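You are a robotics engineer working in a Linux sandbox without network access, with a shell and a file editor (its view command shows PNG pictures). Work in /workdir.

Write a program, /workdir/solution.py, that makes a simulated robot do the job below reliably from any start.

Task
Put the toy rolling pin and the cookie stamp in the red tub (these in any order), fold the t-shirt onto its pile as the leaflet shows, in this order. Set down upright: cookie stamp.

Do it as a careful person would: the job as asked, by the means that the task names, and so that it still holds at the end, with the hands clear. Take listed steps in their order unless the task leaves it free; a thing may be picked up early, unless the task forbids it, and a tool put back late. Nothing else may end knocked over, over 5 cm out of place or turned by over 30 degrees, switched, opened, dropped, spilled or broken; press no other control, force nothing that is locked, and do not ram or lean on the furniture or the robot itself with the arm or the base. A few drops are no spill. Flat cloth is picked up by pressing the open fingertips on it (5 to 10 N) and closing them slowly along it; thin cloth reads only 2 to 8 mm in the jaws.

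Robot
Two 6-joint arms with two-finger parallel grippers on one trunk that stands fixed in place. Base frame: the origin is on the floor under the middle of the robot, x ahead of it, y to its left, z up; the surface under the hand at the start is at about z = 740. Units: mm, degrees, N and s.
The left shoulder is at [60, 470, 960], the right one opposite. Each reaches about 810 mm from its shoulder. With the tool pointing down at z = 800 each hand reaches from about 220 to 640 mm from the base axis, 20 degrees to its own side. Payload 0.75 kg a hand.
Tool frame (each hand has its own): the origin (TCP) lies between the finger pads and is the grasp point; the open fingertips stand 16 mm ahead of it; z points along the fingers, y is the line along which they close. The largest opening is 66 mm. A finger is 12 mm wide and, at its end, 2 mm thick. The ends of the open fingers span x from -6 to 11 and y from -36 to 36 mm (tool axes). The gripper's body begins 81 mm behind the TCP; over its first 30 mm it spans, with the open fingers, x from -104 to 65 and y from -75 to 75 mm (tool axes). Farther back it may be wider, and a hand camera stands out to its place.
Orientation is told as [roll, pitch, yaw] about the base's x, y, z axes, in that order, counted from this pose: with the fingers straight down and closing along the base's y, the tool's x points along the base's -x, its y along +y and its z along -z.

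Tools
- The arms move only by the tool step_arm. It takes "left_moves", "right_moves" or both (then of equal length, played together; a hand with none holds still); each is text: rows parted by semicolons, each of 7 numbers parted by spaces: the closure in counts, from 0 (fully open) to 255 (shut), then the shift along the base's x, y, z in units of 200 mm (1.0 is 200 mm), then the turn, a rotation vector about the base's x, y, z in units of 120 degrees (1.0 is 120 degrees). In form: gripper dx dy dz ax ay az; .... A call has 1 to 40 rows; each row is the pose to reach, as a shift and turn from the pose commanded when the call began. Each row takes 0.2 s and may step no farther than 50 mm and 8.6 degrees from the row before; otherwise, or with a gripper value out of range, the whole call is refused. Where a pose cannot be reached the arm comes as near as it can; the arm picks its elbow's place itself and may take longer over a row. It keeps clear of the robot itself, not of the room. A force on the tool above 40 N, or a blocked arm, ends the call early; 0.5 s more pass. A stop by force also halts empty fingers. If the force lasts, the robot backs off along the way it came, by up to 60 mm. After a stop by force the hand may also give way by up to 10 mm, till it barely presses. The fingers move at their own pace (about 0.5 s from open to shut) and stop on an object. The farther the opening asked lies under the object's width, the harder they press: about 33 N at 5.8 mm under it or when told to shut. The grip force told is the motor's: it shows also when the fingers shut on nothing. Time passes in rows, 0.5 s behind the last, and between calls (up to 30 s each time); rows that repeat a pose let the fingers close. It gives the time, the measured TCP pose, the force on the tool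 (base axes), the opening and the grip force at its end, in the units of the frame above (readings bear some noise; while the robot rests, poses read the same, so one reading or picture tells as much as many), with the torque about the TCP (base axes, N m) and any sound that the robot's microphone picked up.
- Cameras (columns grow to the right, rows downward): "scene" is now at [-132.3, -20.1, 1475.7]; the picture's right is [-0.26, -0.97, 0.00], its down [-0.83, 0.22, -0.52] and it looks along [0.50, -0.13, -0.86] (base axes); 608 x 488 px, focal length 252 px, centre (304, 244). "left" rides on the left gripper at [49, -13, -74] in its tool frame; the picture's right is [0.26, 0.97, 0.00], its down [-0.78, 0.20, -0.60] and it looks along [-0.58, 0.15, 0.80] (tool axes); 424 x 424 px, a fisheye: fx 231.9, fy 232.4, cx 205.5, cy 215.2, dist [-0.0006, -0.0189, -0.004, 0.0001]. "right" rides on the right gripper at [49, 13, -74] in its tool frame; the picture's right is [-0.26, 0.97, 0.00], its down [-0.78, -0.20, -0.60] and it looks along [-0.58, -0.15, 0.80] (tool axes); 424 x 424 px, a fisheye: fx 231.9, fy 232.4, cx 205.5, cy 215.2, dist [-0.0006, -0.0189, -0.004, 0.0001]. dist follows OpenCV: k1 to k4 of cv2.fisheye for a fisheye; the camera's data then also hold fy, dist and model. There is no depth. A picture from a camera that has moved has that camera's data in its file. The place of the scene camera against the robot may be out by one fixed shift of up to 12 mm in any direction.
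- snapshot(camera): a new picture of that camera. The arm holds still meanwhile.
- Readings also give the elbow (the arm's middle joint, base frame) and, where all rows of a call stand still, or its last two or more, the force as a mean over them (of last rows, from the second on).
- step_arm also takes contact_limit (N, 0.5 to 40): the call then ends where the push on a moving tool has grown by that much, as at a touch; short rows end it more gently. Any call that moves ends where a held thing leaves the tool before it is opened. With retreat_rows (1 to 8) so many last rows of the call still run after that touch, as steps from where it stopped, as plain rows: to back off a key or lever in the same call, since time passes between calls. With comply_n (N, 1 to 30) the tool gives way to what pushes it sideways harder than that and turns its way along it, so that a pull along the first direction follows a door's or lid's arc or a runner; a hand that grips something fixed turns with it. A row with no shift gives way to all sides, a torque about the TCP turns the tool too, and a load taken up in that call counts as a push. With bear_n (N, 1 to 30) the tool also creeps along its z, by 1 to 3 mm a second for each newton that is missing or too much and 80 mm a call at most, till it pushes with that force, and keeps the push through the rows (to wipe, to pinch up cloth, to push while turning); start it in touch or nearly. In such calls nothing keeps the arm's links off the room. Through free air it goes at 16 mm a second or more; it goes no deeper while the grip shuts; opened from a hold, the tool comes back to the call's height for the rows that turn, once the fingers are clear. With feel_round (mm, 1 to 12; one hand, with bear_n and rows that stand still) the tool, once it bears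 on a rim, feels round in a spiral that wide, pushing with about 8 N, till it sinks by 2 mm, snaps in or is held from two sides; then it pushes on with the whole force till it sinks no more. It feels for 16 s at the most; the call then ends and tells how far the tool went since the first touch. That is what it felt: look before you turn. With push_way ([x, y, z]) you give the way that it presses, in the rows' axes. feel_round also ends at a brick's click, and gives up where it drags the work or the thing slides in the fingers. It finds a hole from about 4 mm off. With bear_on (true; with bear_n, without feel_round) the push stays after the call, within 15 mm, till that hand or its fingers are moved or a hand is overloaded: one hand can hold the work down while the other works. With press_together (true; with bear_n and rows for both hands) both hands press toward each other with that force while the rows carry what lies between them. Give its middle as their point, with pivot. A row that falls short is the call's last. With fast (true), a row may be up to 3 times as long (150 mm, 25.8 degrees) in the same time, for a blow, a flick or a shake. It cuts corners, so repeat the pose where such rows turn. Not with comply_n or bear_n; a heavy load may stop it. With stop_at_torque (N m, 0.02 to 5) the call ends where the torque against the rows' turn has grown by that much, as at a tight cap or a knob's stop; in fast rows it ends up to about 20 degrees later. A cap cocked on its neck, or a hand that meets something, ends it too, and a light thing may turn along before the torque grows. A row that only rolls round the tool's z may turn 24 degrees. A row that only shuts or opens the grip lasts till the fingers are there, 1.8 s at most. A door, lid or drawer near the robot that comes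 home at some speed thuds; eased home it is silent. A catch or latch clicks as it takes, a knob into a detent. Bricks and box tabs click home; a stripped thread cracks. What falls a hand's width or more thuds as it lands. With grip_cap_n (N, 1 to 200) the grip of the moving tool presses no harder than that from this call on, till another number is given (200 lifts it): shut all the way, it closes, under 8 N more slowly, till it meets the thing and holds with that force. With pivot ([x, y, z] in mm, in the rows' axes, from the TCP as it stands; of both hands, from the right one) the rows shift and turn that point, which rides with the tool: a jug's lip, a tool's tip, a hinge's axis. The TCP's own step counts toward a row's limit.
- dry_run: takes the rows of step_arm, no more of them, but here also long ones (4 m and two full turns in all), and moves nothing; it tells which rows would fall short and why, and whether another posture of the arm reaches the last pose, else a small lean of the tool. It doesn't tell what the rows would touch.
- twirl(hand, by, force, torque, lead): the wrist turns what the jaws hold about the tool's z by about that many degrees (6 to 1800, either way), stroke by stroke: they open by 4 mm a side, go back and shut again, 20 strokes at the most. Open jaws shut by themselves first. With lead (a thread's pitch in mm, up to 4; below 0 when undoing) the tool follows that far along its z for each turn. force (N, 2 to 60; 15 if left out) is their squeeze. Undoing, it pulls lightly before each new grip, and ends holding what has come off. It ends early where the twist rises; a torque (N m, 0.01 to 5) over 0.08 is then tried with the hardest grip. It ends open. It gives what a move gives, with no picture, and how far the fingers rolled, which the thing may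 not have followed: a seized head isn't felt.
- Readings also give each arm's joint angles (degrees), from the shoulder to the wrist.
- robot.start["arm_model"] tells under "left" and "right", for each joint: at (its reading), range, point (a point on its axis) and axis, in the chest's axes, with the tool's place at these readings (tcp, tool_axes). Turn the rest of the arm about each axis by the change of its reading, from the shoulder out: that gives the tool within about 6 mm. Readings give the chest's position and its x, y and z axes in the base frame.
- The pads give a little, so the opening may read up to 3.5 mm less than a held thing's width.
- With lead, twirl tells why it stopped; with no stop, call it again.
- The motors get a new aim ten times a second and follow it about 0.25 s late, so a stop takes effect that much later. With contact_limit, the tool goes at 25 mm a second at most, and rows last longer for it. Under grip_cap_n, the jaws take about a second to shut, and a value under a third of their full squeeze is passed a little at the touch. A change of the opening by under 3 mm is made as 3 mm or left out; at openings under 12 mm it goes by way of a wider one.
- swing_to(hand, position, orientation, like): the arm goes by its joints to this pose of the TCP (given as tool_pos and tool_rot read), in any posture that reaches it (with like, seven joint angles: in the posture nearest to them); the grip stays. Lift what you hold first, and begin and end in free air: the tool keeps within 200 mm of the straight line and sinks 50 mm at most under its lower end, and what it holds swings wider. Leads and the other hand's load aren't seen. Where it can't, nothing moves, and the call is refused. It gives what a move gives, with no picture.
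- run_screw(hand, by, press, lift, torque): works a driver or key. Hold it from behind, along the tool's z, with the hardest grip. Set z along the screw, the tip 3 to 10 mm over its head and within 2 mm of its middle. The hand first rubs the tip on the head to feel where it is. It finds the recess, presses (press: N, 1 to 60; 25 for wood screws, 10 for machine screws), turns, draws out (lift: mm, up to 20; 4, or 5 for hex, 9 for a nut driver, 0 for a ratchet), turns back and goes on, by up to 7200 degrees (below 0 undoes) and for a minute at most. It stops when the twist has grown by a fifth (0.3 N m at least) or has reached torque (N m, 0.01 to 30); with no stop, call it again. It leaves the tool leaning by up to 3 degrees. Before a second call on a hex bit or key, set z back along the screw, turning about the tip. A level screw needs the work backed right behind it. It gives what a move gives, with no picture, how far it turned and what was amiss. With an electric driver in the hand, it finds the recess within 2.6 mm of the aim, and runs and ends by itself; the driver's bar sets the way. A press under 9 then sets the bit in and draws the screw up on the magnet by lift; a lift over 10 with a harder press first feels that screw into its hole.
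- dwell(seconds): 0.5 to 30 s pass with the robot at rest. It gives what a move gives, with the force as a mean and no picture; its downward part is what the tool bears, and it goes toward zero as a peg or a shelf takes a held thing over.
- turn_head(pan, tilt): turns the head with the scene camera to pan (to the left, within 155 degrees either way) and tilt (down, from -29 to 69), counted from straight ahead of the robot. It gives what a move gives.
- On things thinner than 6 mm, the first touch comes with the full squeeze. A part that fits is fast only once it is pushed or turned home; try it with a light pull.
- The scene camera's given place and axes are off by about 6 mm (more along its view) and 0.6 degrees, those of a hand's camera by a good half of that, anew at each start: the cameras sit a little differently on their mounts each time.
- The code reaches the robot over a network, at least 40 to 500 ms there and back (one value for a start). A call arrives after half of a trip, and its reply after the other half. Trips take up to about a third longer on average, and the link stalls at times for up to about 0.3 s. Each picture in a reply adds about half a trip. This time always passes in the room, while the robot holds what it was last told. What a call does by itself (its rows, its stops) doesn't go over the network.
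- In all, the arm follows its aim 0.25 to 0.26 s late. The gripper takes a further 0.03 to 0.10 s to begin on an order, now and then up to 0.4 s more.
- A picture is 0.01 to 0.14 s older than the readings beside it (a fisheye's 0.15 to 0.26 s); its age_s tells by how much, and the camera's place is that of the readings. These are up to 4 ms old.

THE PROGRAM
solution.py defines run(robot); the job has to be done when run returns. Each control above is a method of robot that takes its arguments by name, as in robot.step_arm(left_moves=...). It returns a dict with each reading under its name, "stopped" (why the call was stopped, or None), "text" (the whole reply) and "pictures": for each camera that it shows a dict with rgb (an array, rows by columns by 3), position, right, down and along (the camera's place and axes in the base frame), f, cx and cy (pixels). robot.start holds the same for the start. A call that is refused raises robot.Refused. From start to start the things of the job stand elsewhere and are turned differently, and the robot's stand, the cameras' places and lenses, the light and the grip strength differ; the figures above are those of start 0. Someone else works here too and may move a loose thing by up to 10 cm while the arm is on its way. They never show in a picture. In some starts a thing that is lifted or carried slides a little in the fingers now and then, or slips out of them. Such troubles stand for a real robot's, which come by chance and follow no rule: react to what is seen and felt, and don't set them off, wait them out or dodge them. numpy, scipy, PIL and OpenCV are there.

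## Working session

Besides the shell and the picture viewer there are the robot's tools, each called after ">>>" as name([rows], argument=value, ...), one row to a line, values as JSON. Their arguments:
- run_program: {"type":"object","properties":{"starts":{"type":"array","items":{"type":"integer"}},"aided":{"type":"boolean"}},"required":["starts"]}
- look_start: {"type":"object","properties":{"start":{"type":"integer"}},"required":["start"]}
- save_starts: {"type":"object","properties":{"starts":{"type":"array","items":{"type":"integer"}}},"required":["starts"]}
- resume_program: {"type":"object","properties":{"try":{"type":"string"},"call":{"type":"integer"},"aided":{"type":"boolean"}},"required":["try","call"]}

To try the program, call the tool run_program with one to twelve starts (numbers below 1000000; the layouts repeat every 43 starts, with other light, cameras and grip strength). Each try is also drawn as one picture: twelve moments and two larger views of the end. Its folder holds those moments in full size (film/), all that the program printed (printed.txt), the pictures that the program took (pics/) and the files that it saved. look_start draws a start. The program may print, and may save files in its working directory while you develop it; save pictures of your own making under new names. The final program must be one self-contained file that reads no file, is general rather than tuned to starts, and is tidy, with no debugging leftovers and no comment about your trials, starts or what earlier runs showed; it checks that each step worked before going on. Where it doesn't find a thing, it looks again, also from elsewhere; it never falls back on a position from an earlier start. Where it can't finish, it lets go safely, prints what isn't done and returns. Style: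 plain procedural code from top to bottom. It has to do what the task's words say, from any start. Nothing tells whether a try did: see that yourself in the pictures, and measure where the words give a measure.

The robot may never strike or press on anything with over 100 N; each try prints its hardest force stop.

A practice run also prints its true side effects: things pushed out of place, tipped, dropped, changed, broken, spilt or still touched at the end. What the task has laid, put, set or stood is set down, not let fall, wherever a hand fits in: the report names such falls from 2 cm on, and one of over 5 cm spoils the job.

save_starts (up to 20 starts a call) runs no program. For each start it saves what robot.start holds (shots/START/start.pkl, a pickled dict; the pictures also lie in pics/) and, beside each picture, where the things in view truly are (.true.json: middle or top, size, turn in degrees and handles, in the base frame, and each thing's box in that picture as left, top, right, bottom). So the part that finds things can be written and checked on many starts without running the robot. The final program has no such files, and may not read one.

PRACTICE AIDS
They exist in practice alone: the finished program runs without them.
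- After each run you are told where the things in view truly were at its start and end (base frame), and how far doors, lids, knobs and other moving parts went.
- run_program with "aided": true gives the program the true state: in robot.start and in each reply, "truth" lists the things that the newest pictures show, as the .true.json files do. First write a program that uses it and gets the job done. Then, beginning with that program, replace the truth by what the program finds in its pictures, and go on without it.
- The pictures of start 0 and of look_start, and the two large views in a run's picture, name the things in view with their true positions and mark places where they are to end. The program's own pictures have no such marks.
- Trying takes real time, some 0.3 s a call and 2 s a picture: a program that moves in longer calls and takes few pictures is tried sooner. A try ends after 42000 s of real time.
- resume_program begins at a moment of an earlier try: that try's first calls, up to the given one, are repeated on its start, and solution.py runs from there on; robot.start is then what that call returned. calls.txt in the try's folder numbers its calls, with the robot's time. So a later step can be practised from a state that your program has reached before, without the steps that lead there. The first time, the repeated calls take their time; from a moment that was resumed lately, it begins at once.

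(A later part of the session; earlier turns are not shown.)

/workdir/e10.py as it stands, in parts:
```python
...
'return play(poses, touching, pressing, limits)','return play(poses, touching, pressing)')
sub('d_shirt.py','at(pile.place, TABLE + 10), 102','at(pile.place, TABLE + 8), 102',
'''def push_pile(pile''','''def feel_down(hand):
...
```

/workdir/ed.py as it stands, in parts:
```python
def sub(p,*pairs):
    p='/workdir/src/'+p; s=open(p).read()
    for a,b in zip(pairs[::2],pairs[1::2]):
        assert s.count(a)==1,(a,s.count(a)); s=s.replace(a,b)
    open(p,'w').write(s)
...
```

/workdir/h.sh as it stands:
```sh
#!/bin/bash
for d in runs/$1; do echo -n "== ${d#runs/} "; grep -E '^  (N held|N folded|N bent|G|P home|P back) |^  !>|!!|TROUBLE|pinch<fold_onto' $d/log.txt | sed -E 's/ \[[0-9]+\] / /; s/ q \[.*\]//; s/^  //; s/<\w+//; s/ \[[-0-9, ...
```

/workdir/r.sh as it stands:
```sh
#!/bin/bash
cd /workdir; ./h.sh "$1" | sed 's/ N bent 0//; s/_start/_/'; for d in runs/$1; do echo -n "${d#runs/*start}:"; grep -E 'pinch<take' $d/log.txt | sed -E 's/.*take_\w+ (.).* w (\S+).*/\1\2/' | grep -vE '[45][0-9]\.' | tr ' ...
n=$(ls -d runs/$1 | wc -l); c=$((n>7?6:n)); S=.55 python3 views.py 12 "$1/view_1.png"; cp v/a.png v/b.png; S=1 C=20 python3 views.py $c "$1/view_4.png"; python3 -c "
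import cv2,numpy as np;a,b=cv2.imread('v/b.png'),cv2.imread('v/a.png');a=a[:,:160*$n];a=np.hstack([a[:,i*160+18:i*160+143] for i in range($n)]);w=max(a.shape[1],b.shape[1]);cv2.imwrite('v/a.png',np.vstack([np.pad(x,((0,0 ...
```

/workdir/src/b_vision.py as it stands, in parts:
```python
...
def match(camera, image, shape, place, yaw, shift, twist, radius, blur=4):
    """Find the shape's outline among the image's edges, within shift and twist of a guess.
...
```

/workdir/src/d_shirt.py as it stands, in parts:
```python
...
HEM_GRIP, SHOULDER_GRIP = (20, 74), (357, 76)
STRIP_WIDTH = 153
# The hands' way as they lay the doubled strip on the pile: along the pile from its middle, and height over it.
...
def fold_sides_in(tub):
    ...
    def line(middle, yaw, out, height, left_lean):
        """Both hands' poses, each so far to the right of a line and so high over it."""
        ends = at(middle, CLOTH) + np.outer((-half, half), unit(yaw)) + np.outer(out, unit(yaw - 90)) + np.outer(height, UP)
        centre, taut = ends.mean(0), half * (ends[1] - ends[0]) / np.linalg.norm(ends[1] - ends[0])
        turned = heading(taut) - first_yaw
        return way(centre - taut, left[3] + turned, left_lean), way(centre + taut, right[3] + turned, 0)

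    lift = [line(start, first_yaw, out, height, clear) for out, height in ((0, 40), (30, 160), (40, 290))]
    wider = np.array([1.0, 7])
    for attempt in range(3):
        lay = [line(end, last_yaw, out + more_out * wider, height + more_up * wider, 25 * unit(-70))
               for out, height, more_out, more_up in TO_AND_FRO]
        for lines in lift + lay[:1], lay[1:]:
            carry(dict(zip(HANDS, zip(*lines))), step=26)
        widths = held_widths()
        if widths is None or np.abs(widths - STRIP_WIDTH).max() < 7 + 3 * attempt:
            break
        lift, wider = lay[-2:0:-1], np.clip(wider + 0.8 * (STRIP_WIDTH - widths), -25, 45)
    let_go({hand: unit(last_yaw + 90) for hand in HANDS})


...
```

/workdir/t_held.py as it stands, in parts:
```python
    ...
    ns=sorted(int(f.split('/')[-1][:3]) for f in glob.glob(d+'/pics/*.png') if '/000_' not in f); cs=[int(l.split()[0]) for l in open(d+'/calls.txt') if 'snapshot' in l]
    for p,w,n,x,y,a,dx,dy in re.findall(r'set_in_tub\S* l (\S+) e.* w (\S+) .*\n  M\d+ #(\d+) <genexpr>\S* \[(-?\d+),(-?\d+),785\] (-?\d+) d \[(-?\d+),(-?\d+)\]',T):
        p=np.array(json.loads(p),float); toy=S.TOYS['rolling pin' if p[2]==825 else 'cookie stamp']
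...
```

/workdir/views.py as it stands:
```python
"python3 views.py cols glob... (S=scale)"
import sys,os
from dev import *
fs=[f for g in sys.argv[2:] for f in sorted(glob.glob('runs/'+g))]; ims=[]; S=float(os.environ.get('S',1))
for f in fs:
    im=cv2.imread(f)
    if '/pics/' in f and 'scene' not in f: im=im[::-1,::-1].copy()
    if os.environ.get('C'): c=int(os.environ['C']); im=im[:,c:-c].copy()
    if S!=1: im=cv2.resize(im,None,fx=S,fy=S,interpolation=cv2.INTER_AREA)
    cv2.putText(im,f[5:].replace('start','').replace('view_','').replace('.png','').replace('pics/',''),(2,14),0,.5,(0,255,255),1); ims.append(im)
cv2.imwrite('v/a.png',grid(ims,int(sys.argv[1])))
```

>>> resume_program(try="050_start18", call=111, aided=true)

```text
start 18: the program ran to its end; ended at 301 s after 35 calls; force stops 0; side effects: none; picture: runs/064_start18/film.png
truly, at the start (base frame, mm): toy rolling pin middle [367.0, 173.0, 756.0], turned -107.0 degrees; kid tub top [555.0, 160.0, 744.0], turned -90.0 degrees; cookie stamp middle [426.0, -8.0, 771.0], turned -118.0 degrees; teal t-shirt middle [555.0, -190.0, 742.0], its own corners (two of the hem, then the upper outer ends) [[337.0, -57.0, 742.0], [364.0, -357.0, 743.0], [676.0, -410.0, 743.0], [636.0, 49.0, 743.0]], the middle of its top edge [734.0, -174.0, 742.0], 100% lying open; red tub middle [555.0, 160.0, 762.0], turned -90.0 degrees; folded yellow t-shirt middle [441.0, -553.0, 770.0], turned -91.0 degrees; folded pink t-shirt middle [447.0, -548.0, 750.0], turned -94.0 degrees
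truly, at the end (base frame, mm): toy rolling pin middle [555.0, 143.0, 760.0], turned 5.0 degrees; kid tub top [556.0, 156.0, 744.0], turned -90.0 degrees; cookie stamp middle [495.0, 174.0, 775.0], turned -99.0 degrees; teal t-shirt middle [424.0, -548.0, 795.0], its own corners (two of the hem, then the upper outer ends) [[514.0, -538.0, 791.0], [499.0, -585.0, 791.0], [489.0, -572.0, 799.0], [475.0, -589.0, 807.0]], the middle of its top edge [524.0, -540.0, 786.0], 28% lying open; folded yellow t-shirt middle [436.0, -544.0, 770.0], turned -89.0 degrees; hexagon cake middle [395.0, 560.0, 758.0], turned -90.0 degrees; folded pink t-shirt middle [444.0, -548.0, 750.0], turned -89.0 degrees; jam tart middle [415.0, -765.0, 750.0], turned -90.0 degrees; hexagon cake middle [395.0, 650.0, 758.0], turned -90.0 degrees; chocolate brownie middle [505.0, -765.0, 751.0], turned -95.0 degrees; honey bun middle [415.0, -850.0, 752.0], turned -90.0 degrees; low wooden block middle [500.0, 670.0, 753.0], turned -90.0 degrees; cake square middle [505.0, -850.0, 752.0], turned -86.0 degrees; t-shirt leaflet middle [719.0, -663.0, 873.0], turned -97.0 degrees; red tub middle [556.0, 156.0, 762.0], turned -90.0 degrees
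```

>>> resume_program(try="049_start19", call=121, aided=true)

```text
start 19: the program ran to its end; ended at 340 s after 28 calls; force stops 0; side effects: none; picture: runs/065_start19/film.png
truly, at the start (base frame, mm): toy rolling pin middle [284.0, 159.0, 756.0], turned -68.0 degrees; kid tub top [455.0, 160.0, 744.0], turned -90.0 degrees; cookie stamp middle [306.0, -7.0, 771.0], turned -73.0 degrees; teal t-shirt middle [455.0, -190.0, 742.0], its own corners (two of the hem, then the upper outer ends) [[237.0, -57.0, 742.0], [264.0, -357.0, 743.0], [576.0, -410.0, 743.0], [536.0, 49.0, 743.0]], the middle of its top edge [634.0, -174.0, 742.0], 100% lying open; red tub middle [455.0, 160.0, 762.0], turned -90.0 degrees
truly, at the end (base frame, mm): toy rolling pin middle [456.0, 145.0, 760.0], turned 4.0 degrees; kid tub top [454.0, 157.0, 744.0], turned -90.0 degrees; cookie stamp middle [388.0, 170.0, 775.0], turned -53.0 degrees; teal t-shirt middle [379.0, -542.0, 795.0], its own corners (two of the hem, then the upper outer ends) [[448.0, -485.0, 794.0], [473.0, -534.0, 787.0], [417.0, -542.0, 796.0], [445.0, -540.0, 799.0]], the middle of its top edge [472.0, -516.0, 785.0], 28% lying open; folded yellow t-shirt middle [385.0, -543.0, 770.0], turned -68.0 degrees; hexagon cake middle [295.0, 560.0, 758.0], turned -90.0 degrees; folded pink t-shirt middle [389.0, -540.0, 750.0], turned -68.0 degrees; jam tart middle [315.0, -765.0, 750.0], turned -90.0 degrees; chocolate brownie middle [405.0, -765.0, 751.0], turned -95.0 degrees; birthday candle middle [424.0, 620.0, 775.0], turned -90.0 degrees; hexagon cake middle [295.0, 650.0, 758.0], turned -90.0 degrees; honey bun middle [315.0, -850.0, 752.0], turned -90.0 degrees;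 birthday candle middle [424.0, 670.0, 775.0], turned -90.0 degrees; low wooden block middle [400.0, 670.0, 753.0], turned -90.0 degrees; cake square middle [405.0, -850.0, 752.0], turned -86.0 degrees; t-shirt leaflet middle [668.0, -669.0, 873.0], turned -89.0 degrees
truly, parts that move: white pastry box inner wall turns from 90 (shut) to 0 (open) degrees: 0 at the start, 0 to 0 on the way, 0 at the end
```

```bash
cd /workdir && cat > pp.py <<'E'
import sys,re,json
for d in sys.argv[1:]:
    o=''
    for l in open(d+'/log.txt'):
        m=re.match(r'#.* (feel_down|push_pile)\S* r (\S+) e (\S+) F (\S+)',l)
        if m:
            p,e,F=(json.loads(x) for x in m.groups()[1:])
            if m[1]=='feel_down': o+=f'{p[2]+e[2]-740}({F[2]}) '
            elif p[2]>800: o+=f'>{p[2]-850}{e[2]:+d} | '
            if '!!' in l: o+='STOP '
        elif re.match('  P (work|back)|TROUB',l): o+=l.strip()[2:]+'\n   '
    print(d[5:],o.strip())
E
python3 pp.py $(ls -d runs/* | tail -2)
```

```text
064_start18 6(2) 2(3) -1(3) -3(8) >-2-1 | 7(2) 3(2) 0(3) -3(6) >-2+1 | 6(3) 1(4) -1(2) -2(10) >-1+1 | 6(2) 1(3) -1(6) -2(19) >-1-2 | back 35 [444,-548,750] 1 [436,-544,770] 1
065_start19 5(3) 5(8) >6-2 | 10(2) 6(2) 5(9) >6+3 | 6(6) 6(13) >7+0 | 6(6) 6(17) >7+0 | back 28 [389,-540,750] 22 [385,-543,770] 22
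```

```bash
cd /workdir && cat > e11.py <<'E'
from ed import *
sub('d_shirt.py','STRIP_WIDTH = 153','STRIP_WIDTH = 154','wider = np.array([1.0, 7])\n    for attempt in range(3):','wider = np.array([-1.0, 8])\n    for attempt in range(4):',
'< 7 + 3 * attempt','< 6 + 2 * attempt','wider + 0.8 * (STRIP','wider + 0.6 * (STRIP')
E
python3 e11.py && ./mk.sh && ls q && cp -r src src_066 && sed -i 's/<genexpr>/<genexpr>/' h.sh
```

```text
(no output)
```

>>> run_program(starts=[27,6,22,10,43,44,46,52,54,56], aided=true)

```text
start 27: the program ran to its end; ended at 365 s after 175 calls; force stops 1, the hardest at 40 N; side effects: none; picture: runs/066_start27/film.png
truly, at the start (base frame, mm): toy rolling pin middle [357.0, 127.0, 756.0], turned -95.0 degrees; kid tub top [555.0, 160.0, 744.0], turned -90.0 degrees; cookie stamp middle [508.0, 2.0, 771.0], turned -89.0 degrees; teal t-shirt middle [555.0, -189.0, 742.0], its own corners (two of the hem, then the upper outer ends) [[337.0, -57.0, 742.0], [364.0, -357.0, 743.0], [676.0, -410.0, 743.0], [635.0, 49.0, 743.0]], the middle of its top edge [734.0, -174.0, 742.0], 100% lying open; red tub middle [555.0, 160.0, 762.0], turned -90.0 degrees
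truly, at the end (base frame, mm): toy rolling pin middle [555.0, 147.0, 760.0], turned 4.0 degrees; kid tub top [555.0, 159.0, 744.0], turned -90.0 degrees; cookie stamp middle [487.0, 183.0, 775.0], turned -77.0 degrees; teal t-shirt middle [524.0, -567.0, 794.0], its own corners (two of the hem, then the upper outer ends) [[576.0, -503.0, 790.0], [625.0, -561.0, 788.0], [539.0, -536.0, 790.0], [581.0, -565.0, 807.0]], the middle of its top edge [613.0, -543.0, 793.0], 29% lying open; hexagon cake middle [395.0, 560.0, 758.0], turned -90.0 degrees; jam tart middle [415.0, -765.0, 750.0], turned -90.0 degrees; folded yellow t-shirt middle [524.0, -561.0, 770.0], turned -61.0 degrees; folded pink t-shirt middle [530.0, -564.0, 750.0], turned -61.0 degrees; hexagon cake middle [395.0, 650.0, 758.0], turned -90.0 degrees; chocolate brownie middle [505.0, -765.0, 751.0], turned -95.0 degrees; honey bun middle [415.0, -850.0, 752.0], turned -90.0 degrees; cake square middle [505.0, -850.0, 752.0], turned -86.0 degrees; low wooden block middle [500.0, 670.0, 753.0], turned -90.0 degrees; white pastry box inner wall middle [490.0, -951.0, 741.0], turned to 0.0 degrees (shut 90.0, open 0.0)
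truly, parts that move: white pastry box inner wall turns from 90 (shut) to 0 (open) degrees: 0 at the start, 0 to 0 on the way, 0 at the end; white pastry box wall top turns from 90 (shut) to 0 (open) degrees: -0 at the start, -0 to -0 on the way, -0 at the end; white pastry box left front ear turns from 90 (shut) to 0 (open) degrees: -0 at the start, -0 to -0 on the way, -0 at the end

start 6: the program ran to its end; ended at 325 s after 158 calls; force stops 0; side effects: none; picture: runs/066_start6/film.png
truly, at the start (base frame, mm): toy rolling pin middle [342.0, 103.0, 756.0], turned -90.0 degrees; kid tub top [505.0, 210.0, 744.0], turned -90.0 degrees; cookie stamp middle [452.0, 52.0, 771.0], turned -78.0 degrees; teal t-shirt middle [505.0, -140.0, 742.0], its own corners (two of the hem, then the upper outer ends) [[287.0, -7.0, 742.0], [314.0, -307.0, 743.0], [626.0, -360.0, 743.0], [586.0, 99.0, 743.0]], the middle of its top edge [684.0, -124.0, 742.0], 100% lying open; red tub middle [505.0, 210.0, 762.0], turned -90.0 degrees; folded yellow t-shirt middle [431.0, -462.0, 770.0], turned -110.0 degrees; folded pink t-shirt middle [434.0, -460.0, 750.0], turned -112.0 degrees
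truly, at the end (base frame, mm): toy rolling pin middle [507.0, 200.0, 760.0], turned 5.0 degrees; kid tub top [505.0, 210.0, 744.0], turned -90.0 degrees; cookie stamp middle [436.0, 225.0, 775.0], turned -64.0 degrees; teal t-shirt middle [421.0, -451.0, 796.0], its own corners (two of the hem, then the upper outer ends) [[523.0, -434.0, 785.0], [489.0, -502.0, 789.0], [477.0, -449.0, 798.0], [461.0, -496.0, 812.0]], the middle of its top edge [520.0, -454.0, 787.0], 27% lying open; jam tart middle [365.0, -715.0, 750.0], turned -90.0 degrees; hexagon cake middle [345.0, 610.0, 758.0], turned -90.0 degrees; chocolate brownie middle [455.0, -715.0, 751.0], turned -95.0 degrees; folded yellow t-shirt middle [427.0, -448.0, 770.0], turned -98.0 degrees; honey bun middle [365.0, -800.0, 752.0], turned -90.0 degrees; folded pink t-shirt middle [430.0, -454.0, 750.0], turned -98.0 degrees; cake square middle [455.0, -800.0, 752.0], turned -86.0 degrees; hexagon cake middle [345.0, 700.0, 758.0], turned -90.0 degrees; red tub middle [505.0, 210.0, 762.0], turned -90.0 degrees; low wooden block middle [450.0, 720.0, 753.0], turned -90.0 degrees; white pastry box inner wall middle [440.0, -902.0, 741.0], turned to 0.0 degrees (shut 90.0, open 0.0); white pastry box right front ear middle [334.0, -956.0, 741.0], turned to -0.0 degrees (shut 90.0, open 0.0)
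truly, parts that move: white pastry box inner wall turns from 90 (shut) to 0 (open) degrees: 0 at the start, 0 to 0 on the way, 0 at the end; white pastry box right front ear turns from 90 (shut) to 0 (open) degrees: -0 at the start, -0 to -0 on the way, -0 at the end; white pastry box wall top turns from 90 (shut) to 0 (open) degrees: -0 at the start, -0 to -0 on the way, -0 at the end; white pastry box front wall turns from 90 (shut) to 0 (open) degrees: -0 at the start, -0 to -0 on the way, -0 at the end

start 22: the program ran to its end; ended at 327 s after 160 calls; force stops 0; side effects: none; picture: runs/066_start22/film.png
truly, at the start (base frame, mm): toy rolling pin middle [304.0, 53.0, 756.0], turned -83.0 degrees; kid tub top [505.0, 110.0, 744.0], turned -90.0 degrees; cookie stamp middle [483.0, 0.0, 771.0], turned -78.0 degrees; teal t-shirt middle [505.0, -239.0, 742.0], its own corners (two of the hem, then the upper outer ends) [[287.0, -107.0, 742.0], [314.0, -407.0, 743.0], [626.0, -460.0, 743.0], [586.0, -1.0, 743.0]], the middle of its top edge [684.0, -224.0, 742.0], 100% lying open; red tub middle [505.0, 110.0, 762.0], turned -90.0 degrees
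truly, at the end (base frame, mm): toy rolling pin middle [505.0, 90.0, 760.0], turned 3.0 degrees; kid tub top [506.0, 104.0, 744.0], turned -90.0 degrees; cookie stamp middle [442.0, 120.0, 775.0], turned -72.0 degrees; teal t-shirt middle [399.0, -633.0, 795.0], its own corners (two of the hem, then the upper outer ends) [[482.0, -630.0, 786.0], [487.0, -700.0, 789.0], [431.0, -603.0, 800.0], [446.0, -681.0, 800.0]], the middle of its top edge [489.0, -651.0, 786.0], 28% lying open; folded yellow t-shirt middle [404.0, -628.0, 770.0], turned -96.0 degrees; hexagon cake middle [345.0, 510.0, 758.0], turned -90.0 degrees; folded pink t-shirt middle [408.0, -633.0, 750.0], turned -96.0 degrees; hexagon cake middle [345.0, 600.0, 758.0], turned -90.0 degrees; jam tart middle [365.0, -815.0, 750.0], turned -90.0 degrees; low wooden block middle [450.0, 620.0, 753.0], turned -90.0 degrees; chocolate brownie middle [455.0, -815.0, 751.0], turned -95.0 degrees; honey bun middle [365.0, -900.0, 752.0], turned -90.0 degrees; cake square middle [455.0, -900.0, 752.0], turned -86.0 degrees; t-shirt leaflet middle [681.0, -711.0, 873.0], turned -81.0 degrees
truly, parts that move: white pastry box inner wall turns from 90 (shut) to 0 (open) degrees: 0 at the start, 0 to 0 on the way, 0 at the end; white pastry box wall top turns from 90 (shut) to 0 (open) degrees: -0 at the start, -0 to -0 on the way, -0 at the end; white pastry box front wall turns from 90 (shut) to 0 (open) degrees: -0 at the start, -0 to -0 on the way, -0 at the end

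start 10: the program ran to its end; ended at 334 s after 168 calls; force stops 0; side effects: none; picture: runs/066_start10/film.png
truly, at the start (base frame, mm): toy rolling pin middle [327.0, 166.0, 756.0], turned 119.0 degrees; kid tub top [505.0, 160.0, 744.0], turned -90.0 degrees; cookie stamp middle [368.0, 19.0, 771.0], turned -51.0 degrees; teal t-shirt middle [505.0, -190.0, 742.0], its own corners (two of the hem, then the upper outer ends) [[287.0, -57.0, 742.0], [314.0, -357.0, 743.0], [626.0, -410.0, 743.0], [586.0, 49.0, 743.0]], the middle of its top edge [684.0, -174.0, 742.0], 100% lying open; red tub middle [505.0, 160.0, 762.0], turned -90.0 degrees
truly, at the end (base frame, mm): toy rolling pin middle [504.0, 146.0, 760.0], turned -177.0 degrees; kid tub top [505.0, 157.0, 744.0], turned -89.0 degrees; cookie stamp middle [439.0, 174.0, 775.0], turned -33.0 degrees; teal t-shirt middle [408.0, -590.0, 796.0], its own corners (two of the hem, then the upper outer ends) [[499.0, -567.0, 786.0], [494.0, -640.0, 791.0], [461.0, -586.0, 789.0], [459.0, -618.0, 801.0]], the middle of its top edge [498.0, -580.0, 790.0], 27% lying open; folded yellow t-shirt middle [413.0, -588.0, 770.0], turned -90.0 degrees; hexagon cake middle [345.0, 560.0, 758.0], turned -90.0 degrees; folded pink t-shirt middle [418.0, -592.0, 750.0], turned -90.0 degrees; jam tart middle [365.0, -765.0, 750.0], turned -90.0 degrees; chocolate brownie middle [455.0, -765.0, 751.0], turned -95.0 degrees; hexagon cake middle [345.0, 650.0, 758.0], turned -90.0 degrees; honey bun middle [365.0, -850.0, 752.0], turned -90.0 degrees; cake square middle [455.0, -850.0, 752.0], turned -86.0 degrees; low wooden block middle [450.0, 670.0, 753.0], turned -90.0 degrees; red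 tub middle [505.0, 157.0, 762.0], turned -89.0 degrees; white pastry box inner wall middle [440.0, -952.0, 741.0], turned to 0.0 degrees (shut 90.0, open 0.0); t-shirt leaflet middle [706.0, -704.0, 873.0], turned -86.0 degrees
truly, parts that move: white pastry box inner wall turns from 90 (shut) to 0 (open) degrees: 0 at the start, 0 to 0 on the way, 0 at the end; white pastry box wall top turns from 90 (shut) to 0 (open) degrees: -0 at the start, -0 to -0 on the way, -0 at the end; white pastry box front wall turns from 90 (shut) to 0 (open) degrees: -0 at the start, -0 to -0 on the way, -0 at the end

start 43: the program ran to its end; ended at 373 s after 150 calls; force stops 0; side effects: none; picture: runs/066_start43/film.png
truly, at the start (base frame, mm): toy rolling pin middle [337.0, 117.0, 756.0], turned -70.0 degrees; kid tub top [505.0, 110.0, 744.0], turned -90.0 degrees; cookie stamp middle [446.0, -34.0, 771.0], turned -109.0 degrees; teal t-shirt middle [505.0, -239.0, 742.0], its own corners (two of the hem, then the upper outer ends) [[287.0, -107.0, 742.0], [314.0, -407.0, 743.0], [626.0, -460.0, 743.0], [586.0, -1.0, 743.0]], the middle of its top edge [684.0, -224.0, 742.0], 100% lying open; red tub middle [505.0, 110.0, 762.0], turned -90.0 degrees
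truly, at the end (base frame, mm): toy rolling pin middle [505.0, 75.0, 760.0], turned 4.0 degrees; kid tub top [506.0, 104.0, 744.0], turned -90.0 degrees; cookie stamp middle [440.0, 122.0, 775.0], turned -99.0 degrees; teal t-shirt middle [438.0, -559.0, 796.0], its own corners (two of the hem, then the upper outer ends) [[520.0, -521.0, 785.0], [561.0, -595.0, 789.0], [434.0, -505.0, 801.0], [479.0, -604.0, 800.0]], the middle of its top edge [520.0, -537.0, 799.0], 25% lying open; hexagon cake middle [345.0, 510.0, 758.0], turned -90.0 degrees; folded yellow t-shirt middle [431.0, -558.0, 770.0], turned -75.0 degrees; folded pink t-shirt middle [436.0, -557.0, 750.0], turned -75.0 degrees; hexagon cake middle [345.0, 600.0, 758.0], turned -90.0 degrees; jam tart middle [365.0, -815.0, 750.0], turned -90.0 degrees; chocolate brownie middle [455.0, -815.0, 751.0], turned -95.0 degrees; low wooden block middle [450.0, 620.0, 753.0], turned -90.0 degrees; honey bun middle [365.0, -900.0, 752.0], turned -90.0 degrees; cake square middle [455.0, -900.0, 752.0], turned -86.0 degrees
truly, parts that move: white pastry box inner wall turns from 90 (shut) to 0 (open) degrees: 0 at the start, 0 to 0 on the way, 0 at the end

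start 44: the program ran to its end; ended at 309 s after 139 calls; force stops 0; side effects: none; picture: runs/066_start44/film.png
truly, at the start (base frame, mm): toy rolling pin middle [272.0, 189.0, 756.0], turned -98.0 degrees; kid tub top [455.0, 260.0, 744.0], turned -90.0 degrees; cookie stamp middle [387.0, 145.0, 771.0], turned -105.0 degrees; teal t-shirt middle [455.0, -90.0, 742.0], its own corners (two of the hem, then the upper outer ends) [[237.0, 43.0, 742.0], [264.0, -257.0, 743.0], [576.0, -310.0, 743.0], [536.0, 149.0, 743.0]], the middle of its top edge [634.0, -74.0, 742.0], 100% lying open; red tub middle [455.0, 260.0, 762.0], turned -90.0 degrees; hexagon cake middle [295.0, 660.0, 758.0], turned -90.0 degrees; birthday candle middle [424.0, 720.0, 775.0], turned -90.0 degrees; folded yellow t-shirt middle [383.0, -456.0, 770.0], turned -81.0 degrees
truly, at the end (base frame, mm): toy rolling pin middle [460.0, 241.0, 760.0], turned 5.0 degrees; kid tub top [455.0, 259.0, 744.0], turned -90.0 degrees; cookie stamp middle [394.0, 276.0, 775.0], turned -94.0 degrees; teal t-shirt middle [378.0, -453.0, 794.0], its own corners (two of the hem, then the upper outer ends) [[461.0, -418.0, 789.0], [445.0, -478.0, 793.0], [431.0, -450.0, 792.0], [447.0, -475.0, 798.0]], the middle of its top edge [473.0, -424.0, 784.0], 28% lying open; jam tart middle [315.0, -665.0, 750.0], turned -90.0 degrees; chocolate brownie middle [405.0, -665.0, 751.0], turned -95.0 degrees; honey bun middle [315.0, -750.0, 752.0], turned -90.0 degrees; cake square middle [405.0, -750.0, 752.0], turned -86.0 degrees; folded yellow t-shirt middle [389.0, -453.0, 770.0], turned -82.0 degrees; folded pink t-shirt middle [394.0, -453.0, 750.0], turned -83.0 degrees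; hexagon cake middle [295.0, 660.0, 758.0], turned -90.0 degrees; red tub middle [455.0, 259.0, 762.0], turned -90.0 degrees; white pastry box inner wall middle [390.0, -852.0, 741.0], turned to 0.0 degrees (shut 90.0, open 0.0); white pastry box wall top middle [390.0, -879.0, 741.0], turned to -0.0 degrees (shut 90.0, open 0.0); white pastry box right front ear middle [284.0, -906.0, 741.0], turned to -0.0 degrees (shut 90.0, open 0.0); t-shirt leaflet middle [647.0, -561.0, 873.0], turned -91.0 degrees
truly, parts that move: white pastry box inner wall turns from 90 (shut) to 0 (open) degrees: 0 at the start, 0 to 0 on the way, 0 at the end; white pastry box wall top turns from 90 (shut) to 0 (open) degrees: -0 at the start, -0 to -0 on the way, -0 at the end; white pastry box right front ear turns from 90 (shut) to 0 (open) degrees: -0 at the start, -0 to -0 on the way, -0 at the end; white pastry box front wall turns from 90 (shut) to 0 (open) degrees: -0 at the start, -0 to -0 on the way, -0 at the end; white pastry box left front ear turns from 90 (shut) to 0 (open) degrees: -0 at the start, -0 to -0 on the way, -0 at the end

start 46: the program ran to its end; ended at 315 s after 152 calls; force stops 0; side effects: none; picture: runs/066_start46/film.png
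truly, at the start (base frame, mm): toy rolling pin middle [371.0, 156.0, 756.0], turned 79.0 degrees; kid tub top [555.0, 160.0, 744.0], turned -90.0 degrees; cookie stamp middle [440.0, -7.0, 771.0], turned -114.0 degrees; teal t-shirt middle [555.0, -190.0, 742.0], its own corners (two of the hem, then the upper outer ends) [[337.0, -57.0, 742.0], [364.0, -357.0, 743.0], [676.0, -410.0, 743.0], [636.0, 49.0, 743.0]], the middle of its top edge [734.0, -174.0, 742.0], 100% lying open; red tub middle [555.0, 160.0, 762.0], turned -90.0 degrees; folded yellow t-shirt middle [469.0, -518.0, 770.0], turned -108.0 degrees; folded pink t-shirt middle [472.0, -515.0, 750.0], turned -111.0 degrees
truly, at the end (base frame, mm): toy rolling pin middle [558.0, 135.0, 760.0], turned -171.0 degrees; kid tub top [556.0, 151.0, 744.0], turned -90.0 degrees; cookie stamp middle [495.0, 164.0, 775.0], turned -98.0 degrees; teal t-shirt middle [462.0, -510.0, 794.0], its own corners (two of the hem, then the upper outer ends) [[529.0, -506.0, 785.0], [522.0, -593.0, 798.0], [510.0, -520.0, 788.0], [513.0, -556.0, 797.0]], the middle of its top edge [564.0, -531.0, 785.0], 30% lying open; hexagon cake middle [395.0, 560.0, 758.0], turned -90.0 degrees; jam tart middle [415.0, -765.0, 750.0], turned -90.0 degrees; folded yellow t-shirt middle [472.0, -512.0, 770.0], turned -101.0 degrees; folded pink t-shirt middle [475.0, -518.0, 750.0], turned -101.0 degrees; hexagon cake middle [395.0, 650.0, 758.0], turned -90.0 degrees; chocolate brownie middle [505.0, -765.0, 751.0], turned -95.0 degrees; honey bun middle [415.0, -850.0, 752.0], turned -90.0 degrees; low wooden block middle [500.0, 670.0, 753.0], turned -90.0 degrees; cake square middle [505.0, -850.0, 752.0], turned -86.0 degrees
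truly, parts that move: white pastry box inner wall turns from 90 (shut) to 0 (open) degrees: 0 at the start, 0 to 0 on the way, 0 at the end; white pastry box wall top turns from 90 (shut) to 0 (open) degrees: -0 at the start, -0 to -0 on the way, -0 at the end

start 52: the program ran to its end; ended at 245 s after 129 calls; force stops 0; side effects: none; picture: runs/066_start52/film.png
truly, at the start (base frame, mm): toy rolling pin middle [283.0, 204.0, 756.0], turned -87.0 degrees; kid tub top [455.0, 260.0, 744.0], turned -90.0 degrees; cookie stamp middle [396.0, 107.0, 771.0], turned -99.0 degrees; teal t-shirt middle [455.0, -89.0, 742.0], its own corners (two of the hem, then the upper outer ends) [[237.0, 43.0, 742.0], [264.0, -257.0, 743.0], [576.0, -310.0, 743.0], [535.0, 149.0, 743.0]], the middle of its top edge [634.0, -74.0, 742.0], 100% lying open; red tub middle [455.0, 260.0, 762.0], turned -90.0 degrees
truly, at the end (base frame, mm): toy rolling pin middle [457.0, 244.0, 760.0], turned 4.0 degrees; kid tub top [455.0, 257.0, 744.0], turned -90.0 degrees; cookie stamp middle [390.0, 273.0, 775.0], turned -83.0 degrees; teal t-shirt middle [366.0, -426.0, 797.0], its own corners (two of the hem, then the upper outer ends) [[438.0, -421.0, 788.0], [417.0, -488.0, 804.0], [406.0, -420.0, 800.0], [411.0, -482.0, 808.0]], the middle of its top edge [460.0, -446.0, 786.0], 27% lying open; jam tart middle [315.0, -665.0, 750.0], turned -90.0 degrees; chocolate brownie middle [405.0, -665.0, 751.0], turned -95.0 degrees; honey bun middle [315.0, -750.0, 752.0], turned -90.0 degrees; cake square middle [405.0, -750.0, 752.0], turned -86.0 degrees; folded yellow t-shirt middle [379.0, -420.0, 770.0], turned -102.0 degrees; folded pink t-shirt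 middle [380.0, -425.0, 750.0], turned -102.0 degrees; hexagon cake middle [295.0, 660.0, 758.0], turned -90.0 degrees; red tub middle [455.0, 257.0, 762.0], turned -90.0 degrees; white pastry box inner wall middle [390.0, -852.0, 741.0], turned to 0.0 degrees (shut 90.0, open 0.0); white pastry box wall top middle [390.0, -879.0, 741.0], turned to -0.0 degrees (shut 90.0, open 0.0); t-shirt leaflet middle [629.0, -558.0, 873.0], turned -89.0 degrees; birthday candle middle [424.0, 720.0, 775.0], turned -90.0 degrees
truly, parts that move: white pastry box inner wall turns from 90 (shut) to 0 (open) degrees: 0 at the start, 0 to 0 on the way, 0 at the end; white pastry box wall top turns from 90 (shut) to 0 (open) degrees: -0 at the start, -0 to -0 on the way, -0 at the end; white pastry box right front ear turns from 90 (shut) to 0 (open) degrees: -0 at the start, -0 to -0 on the way, -0 at the end; white pastry box front wall turns from 90 (shut) to 0 (open) degrees: -0 at the start, -0 to -0 on the way, -0 at the end

start 54: the program ran to its end; ended at 341 s after 161 calls; force stops 0; side effects: none; picture: runs/066_start54/film.png
truly, at the start (base frame, mm): toy rolling pin middle [354.0, 167.0, 756.0], turned -96.0 degrees; kid tub top [555.0, 160.0, 744.0], turned -90.0 degrees; cookie stamp middle [430.0, 37.0, 771.0], turned -104.0 degrees; teal t-shirt middle [555.0, -190.0, 742.0], its own corners (two of the hem, then the upper outer ends) [[337.0, -57.0, 742.0], [364.0, -357.0, 743.0], [676.0, -410.0, 743.0], [636.0, 49.0, 743.0]], the middle of its top edge [734.0, -174.0, 742.0], 100% lying open; red tub middle [555.0, 160.0, 762.0], turned -90.0 degrees
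truly, at the end (base frame, mm): toy rolling pin middle [557.0, 142.0, 760.0], turned 3.0 degrees; kid tub top [556.0, 156.0, 744.0], turned -90.0 degrees; cookie stamp middle [491.0, 172.0, 775.0], turned -90.0 degrees; teal t-shirt middle [439.0, -581.0, 796.0], its own corners (two of the hem, then the upper outer ends) [[523.0, -552.0, 786.0], [536.0, -644.0, 791.0], [480.0, -541.0, 805.0], [480.0, -620.0, 809.0]], the middle of its top edge [523.0, -575.0, 791.0], 25% lying open; folded yellow t-shirt middle [447.0, -573.0, 770.0], turned -84.0 degrees; hexagon cake middle [395.0, 560.0, 758.0], turned -90.0 degrees; folded pink t-shirt middle [452.0, -573.0, 750.0], turned -84.0 degrees; jam tart middle [415.0, -765.0, 750.0], turned -90.0 degrees; hexagon cake middle [395.0, 650.0, 758.0], turned -90.0 degrees; chocolate brownie middle [505.0, -765.0, 751.0], turned -95.0 degrees; honey bun middle [415.0, -850.0, 752.0], turned -90.0 degrees; cake square middle [505.0, -850.0, 752.0], turned -86.0 degrees; low wooden block middle [500.0, 670.0, 753.0], turned -90.0 degrees; t-shirt leaflet middle [704.0, -653.0, 873.0], turned -90.0 degrees
truly, parts that move: white pastry box inner wall turns from 90 (shut) to 0 (open) degrees: 0 at the start, 0 to 0 on the way, 0 at the end; white pastry box front wall turns from 90 (shut) to 0 (open) degrees: -0 at the start, -0 to -0 on the way, -0 at the end; white pastry box right front ear turns from 90 (shut) to 0 (open) degrees: -0 at the start, -0 to -0 on the way, -0 at the end

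start 56: the program ran to its end; ended at 306 s after 154 calls; force stops 0; side effects: none; picture: runs/066_start56/film.png
truly, at the start (base frame, mm): toy rolling pin middle [327.0, 151.0, 756.0], turned 67.0 degrees; kid tub top [505.0, 110.0, 744.0], turned -90.0 degrees; cookie stamp middle [442.0, -51.0, 771.0], turned -58.0 degrees; teal t-shirt middle [505.0, -239.0, 742.0], its own corners (two of the hem, then the upper outer ends) [[287.0, -107.0, 742.0], [314.0, -407.0, 743.0], [626.0, -460.0, 743.0], [586.0, -1.0, 743.0]], the middle of its top edge [684.0, -224.0, 742.0], 100% lying open; red tub middle [505.0, 110.0, 762.0], turned -90.0 degrees
truly, at the end (base frame, mm): toy rolling pin middle [505.0, 99.0, 760.0], turned -176.0 degrees; kid tub top [505.0, 110.0, 744.0], turned -90.0 degrees; cookie stamp middle [432.0, 131.0, 775.0], turned -45.0 degrees; teal t-shirt middle [400.0, -587.0, 796.0], its own corners (two of the hem, then the upper outer ends) [[470.0, -557.0, 793.0], [479.0, -616.0, 785.0], [420.0, -586.0, 796.0], [449.0, -640.0, 808.0]], the middle of its top edge [498.0, -591.0, 789.0], 27% lying open; folded yellow t-shirt middle [405.0, -586.0, 770.0], turned -90.0 degrees; hexagon cake middle [345.0, 510.0, 758.0], turned -90.0 degrees; folded pink t-shirt middle [410.0, -590.0, 750.0], turned -90.0 degrees; hexagon cake middle [345.0, 600.0, 758.0], turned -90.0 degrees; jam tart middle [365.0, -815.0, 750.0], turned -90.0 degrees; low wooden block middle [450.0, 620.0, 753.0], turned -90.0 degrees; chocolate brownie middle [455.0, -815.0, 751.0], turned -95.0 degrees; honey bun middle [365.0, -900.0, 752.0], turned -90.0 degrees; cake square middle [455.0, -900.0, 752.0], turned -86.0 degrees; t-shirt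 leaflet middle [683.0, -751.0, 873.0], turned -82.0 degrees
truly, parts that move: white pastry box inner wall turns from 90 (shut) to 0 (open) degrees: 0 at the start, 0 to 0 on the way, 0 at the end; white pastry box wall top turns from 90 (shut) to 0 (open) degrees: -0 at the start, -0 to -0 on the way, -0 at the end
```

```bash
cd /workdir && W=330 ./r.sh '066_*' | sed -E 's/ hem \[\[[^]]*\],\[[^]]*\]\]//' | cut -c1-250; python3 pp.py runs/066_* | grep -oE 'STOP|(work|back) [0-9]+ .*|^066\S+' | sed -E 's/ [0-9]+ \[(.*),(.*),750\] (\S+) \[(.*),(.*),770\] (\S+)/ \1 \2 \4 \5/' | awk '/^(work|back)/{printf "%s %d,%d ",$1,$4-$2,$5-$3;next}{printf "| %s ",$0}'
```

```text
== 066_10 h 162 155 h 148 159 W -16 158 h 414,-588 1 l 6.5  r 7.8  u [-102,104] l [86,89,105,107] r [-81,-85,-90,-95] neck [85,8] top 823 b 413,-588 0 
== 066_22 h 142 147 h 166 164 h 156 154 W -5 158 h 407,-634 -11 l 6.2  r 7.3  u [-97,98] l [88,87,78,82] r [-87,-95,-102,-104] neck [86,-15] top 816 b 404,-628 -6 
== 066_27 h 144 151 h 145 149 h 157 158 W -14 162 h 538,-572 26 l 6.5  r 7.0  u [-92,94] l [88,94,96,94] r [-91,-95,-100,-100] neck [86,-26] top 817 #168 351 push_pile r 66.0 !! stopped in row 6 (right hand): the force on the tool passed its limit at
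== 066_43 h 146 148 h 154 150 W -7 154 h 425,-575 16 l 5.1  r 8.0  u [-84,108] l [84,80,71,77] r [-77,-81,-84,-87] neck [91,-3] top 823 b 431,-558 15 
== 066_44 h 161 156 h 150 154 W -14 157 h 383,-456 9 l 7.7  r 7.3  u [-106,91] l [85,88,100,104] r [-84,-85,-90,-95] neck [88,16] top 821 b 389,-453 8 
== 066_46 h 140 160 h 153 155 W -15 161 h 469,-518 -18 l 7.0  r 7.8  u [-107,95] l [93,90,99,105] r [-85,-91,-101,-98] neck [94,-1] top 821 b 472,-512 -11 
== 066_52 h 156 156 W -13 159 h 363,-420 -7 l 6.8  r 7.6  u [-108,102] l [81,76,82,86] r [-91,-94,-112,-114] neck [84,-9] top 822 b 379,-420 -12 
== 066_54 h 159 164 h 143 153 h 146 152 W -16 157 h 454,-583 5 l 7.1  r 7.6  u [-100,93] l [79,76,74,77] r [-81,-88,-100,-111] neck [74,-12] top 827 b 447,-573 6 
== 066_56 h 163 148 h 158 153 W -6 157 h 399,-598 2 l 7.3  r 7.3  u [-97,97] l [92,91,89,89] r [-82,-82,-84,-83] neck [93,-7] top 820 b 405,-586 0 
== 066_6 h 163 147 h 154 163 h 158 148 W -13 157 h 431,-462 -20 l 4.4  r 3.1  l 8.5  r 5.8  u [-94,99] l [79,81,92,97] r [-86,-87,-98,-100] neck [93,7] top 822 b 427,-448 -8 
10:l3.5 r3.5 22:l3.9 r4.5 27:l3.6 r3.6 43:l3.4 r3.7 44:l4.2 r3.7 46:l3.9 r3.1 52:l3.5 r2.8 54:l3.2 r2.8 56:l3.5 r3.8 6:l4.1 r3.7 
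| 066_start10 work -5,1 back -5,4 | 066_start22 work -7,1 back -4,5 | 066_start27 work -8,-2 | STOP back -6,3 | 066_start43 work -5,0 back -5,-1 | 066_start44 work -5,1 back -5,0 | 066_start46 work -7,-3 back -3,6 | 066_start52 work -4,4 back -1,5 | 066_start54 work -6,0 back -5,0 | 066_start56 work -5,2 back -5,4 | 066_start6 work -6,-1 back -3,6 
```

View /workdir/v/a.png

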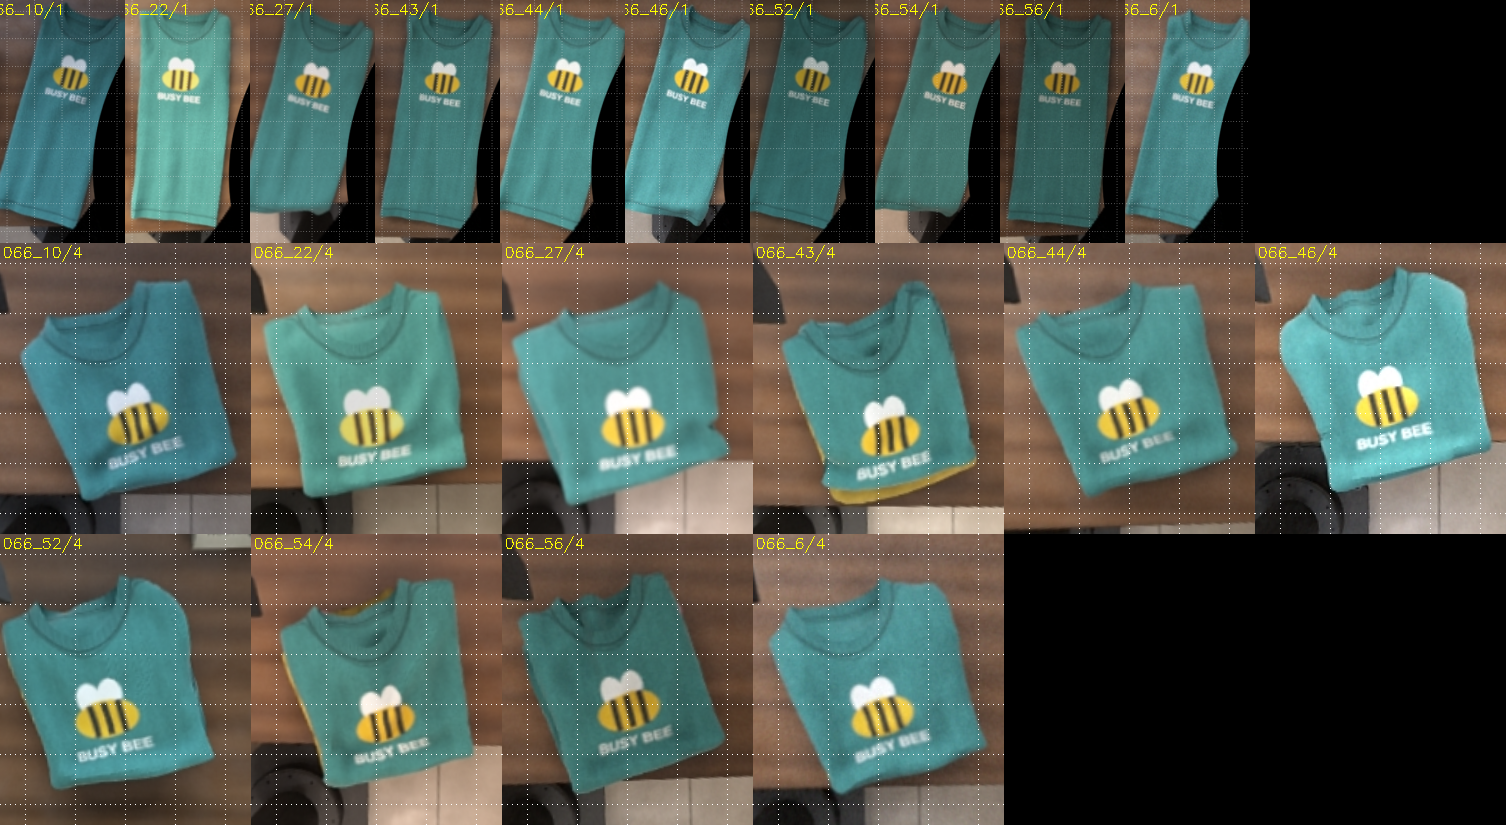

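```bash
cd /workdir && python3 pp.py runs/066_start27 runs/066_start52 runs/066_start44 | cut -c1-420; grep -B7 -A2 '!!' runs/066_start27/log.txt | sed -E 's/ \[[0-9]+\] / /' | cut -c1-135
```

```text
066_start27 10(11) >10-1 | 8(7) 8(11) >9+1 | 7(10) >8-1 | 7(4) 6(13) >7-1 | 6(2) 6(12) >7+0 | 6(2) 5(14) >6-1 | 7(2) 5(10) >6+0 | work 124 [386,-251,750] 19 [378,-253,770] 19
   9(9) >10-1 | 9(7) 8(12) >9+2 | 9(8) >10+1 | 9(14) >10-2 | 9(19) >10+0 | 9(11) >10-111 | STOP 10(16) >10-2 | back 175 [530,-564,750] 29 [524,-561,770] 29
066_start52 7(3) 4(13) >5-1 | 6(4) 5(17) >6-2 | 12(2) 7(4) 5(12) >6+3 | 7(2) 5(13) >6-1 | work 95 [378,-243,750] 15 [374,-239,770] 18
   8(2) 7(6) 7(11) >8+2 | 7(6) 7(12) >8-2 | 7(7) 7(13) >8-3 | back 129 [380,-425,750] -12 [379,-420,770] -12
066_start44 7(2) 1(3) 1(11) >2+1 | 7(3) 3(2) 0(11) >1-2 | 4(2) 1(6) 0(16) >1-2 | 8(2) 3(3) 1(5) 0(18) >1+0 | work 103 [375,-242,750] 14 [370,-241,770] 16
   6(2) 4(4) 2(6) 2(10) >3+2 | 6(3) 2(4) 2(12) >3-2 | 3(4) 2(12) >3-4 | back 139 [394,-453,750] 7 [389,-453,770] 8
#162 338 feel_down<push_pile r [399,-436,748,-54,18,-24] e [-3,0,1] F [-14,-2,19] w 63.4 q [25,25,0,132,-65,33,134] 
#163 343 push_pile<steer_pile r [423,-462,860,-51,19,-23] e [3,3,0] F [-1,-1,-5] w 66.0 q [18,6,0,127,-47,42,100] 
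  N push -90 [497,-523,768] 36 to [530,-549,768] 39 goal [553,-567,768] 31
#164 345 park<search r [300,-620,980,0,0,0] e [2,1,0] F [-5,3,-2] w 66.0 q [-30,-13,0,117,-5,75,-29] 
  M42 #165 search<find [514,-539,795] 35 d [-16,10] fit 0.70
#166 348 push_pile<steer_pile r [438,-436,793,-55,17,-25] e [0,1,2] F [2,2,2] w 66.0 q [22,20,0,123,-52,39,116] 
#167 349 feel_down<push_pile r [438,-436,748,-55,17,-25] e [-1,0,1] F [-5,1,11] w 64.8 q [22,28,0,123,-61,34,127] 
#168 351 push_pile<steer_pile r [457,-444,860,-57,16,-25] e [-3,-9,-111] F [-1,0,4] w 66.0 q [18,29,0,122,-62,32,123] !! stopped in row
  N push -90 [514,-539,768] 35 to [533,-557,768] 33 goal [554,-567,768] 30
#169 354 park<search r [300,-620,980,0,0,0] e [-5,-1,-3] F [-4,2,-3] w 66.0 q [-31,-14,0,119,-6,74,-30] 
```

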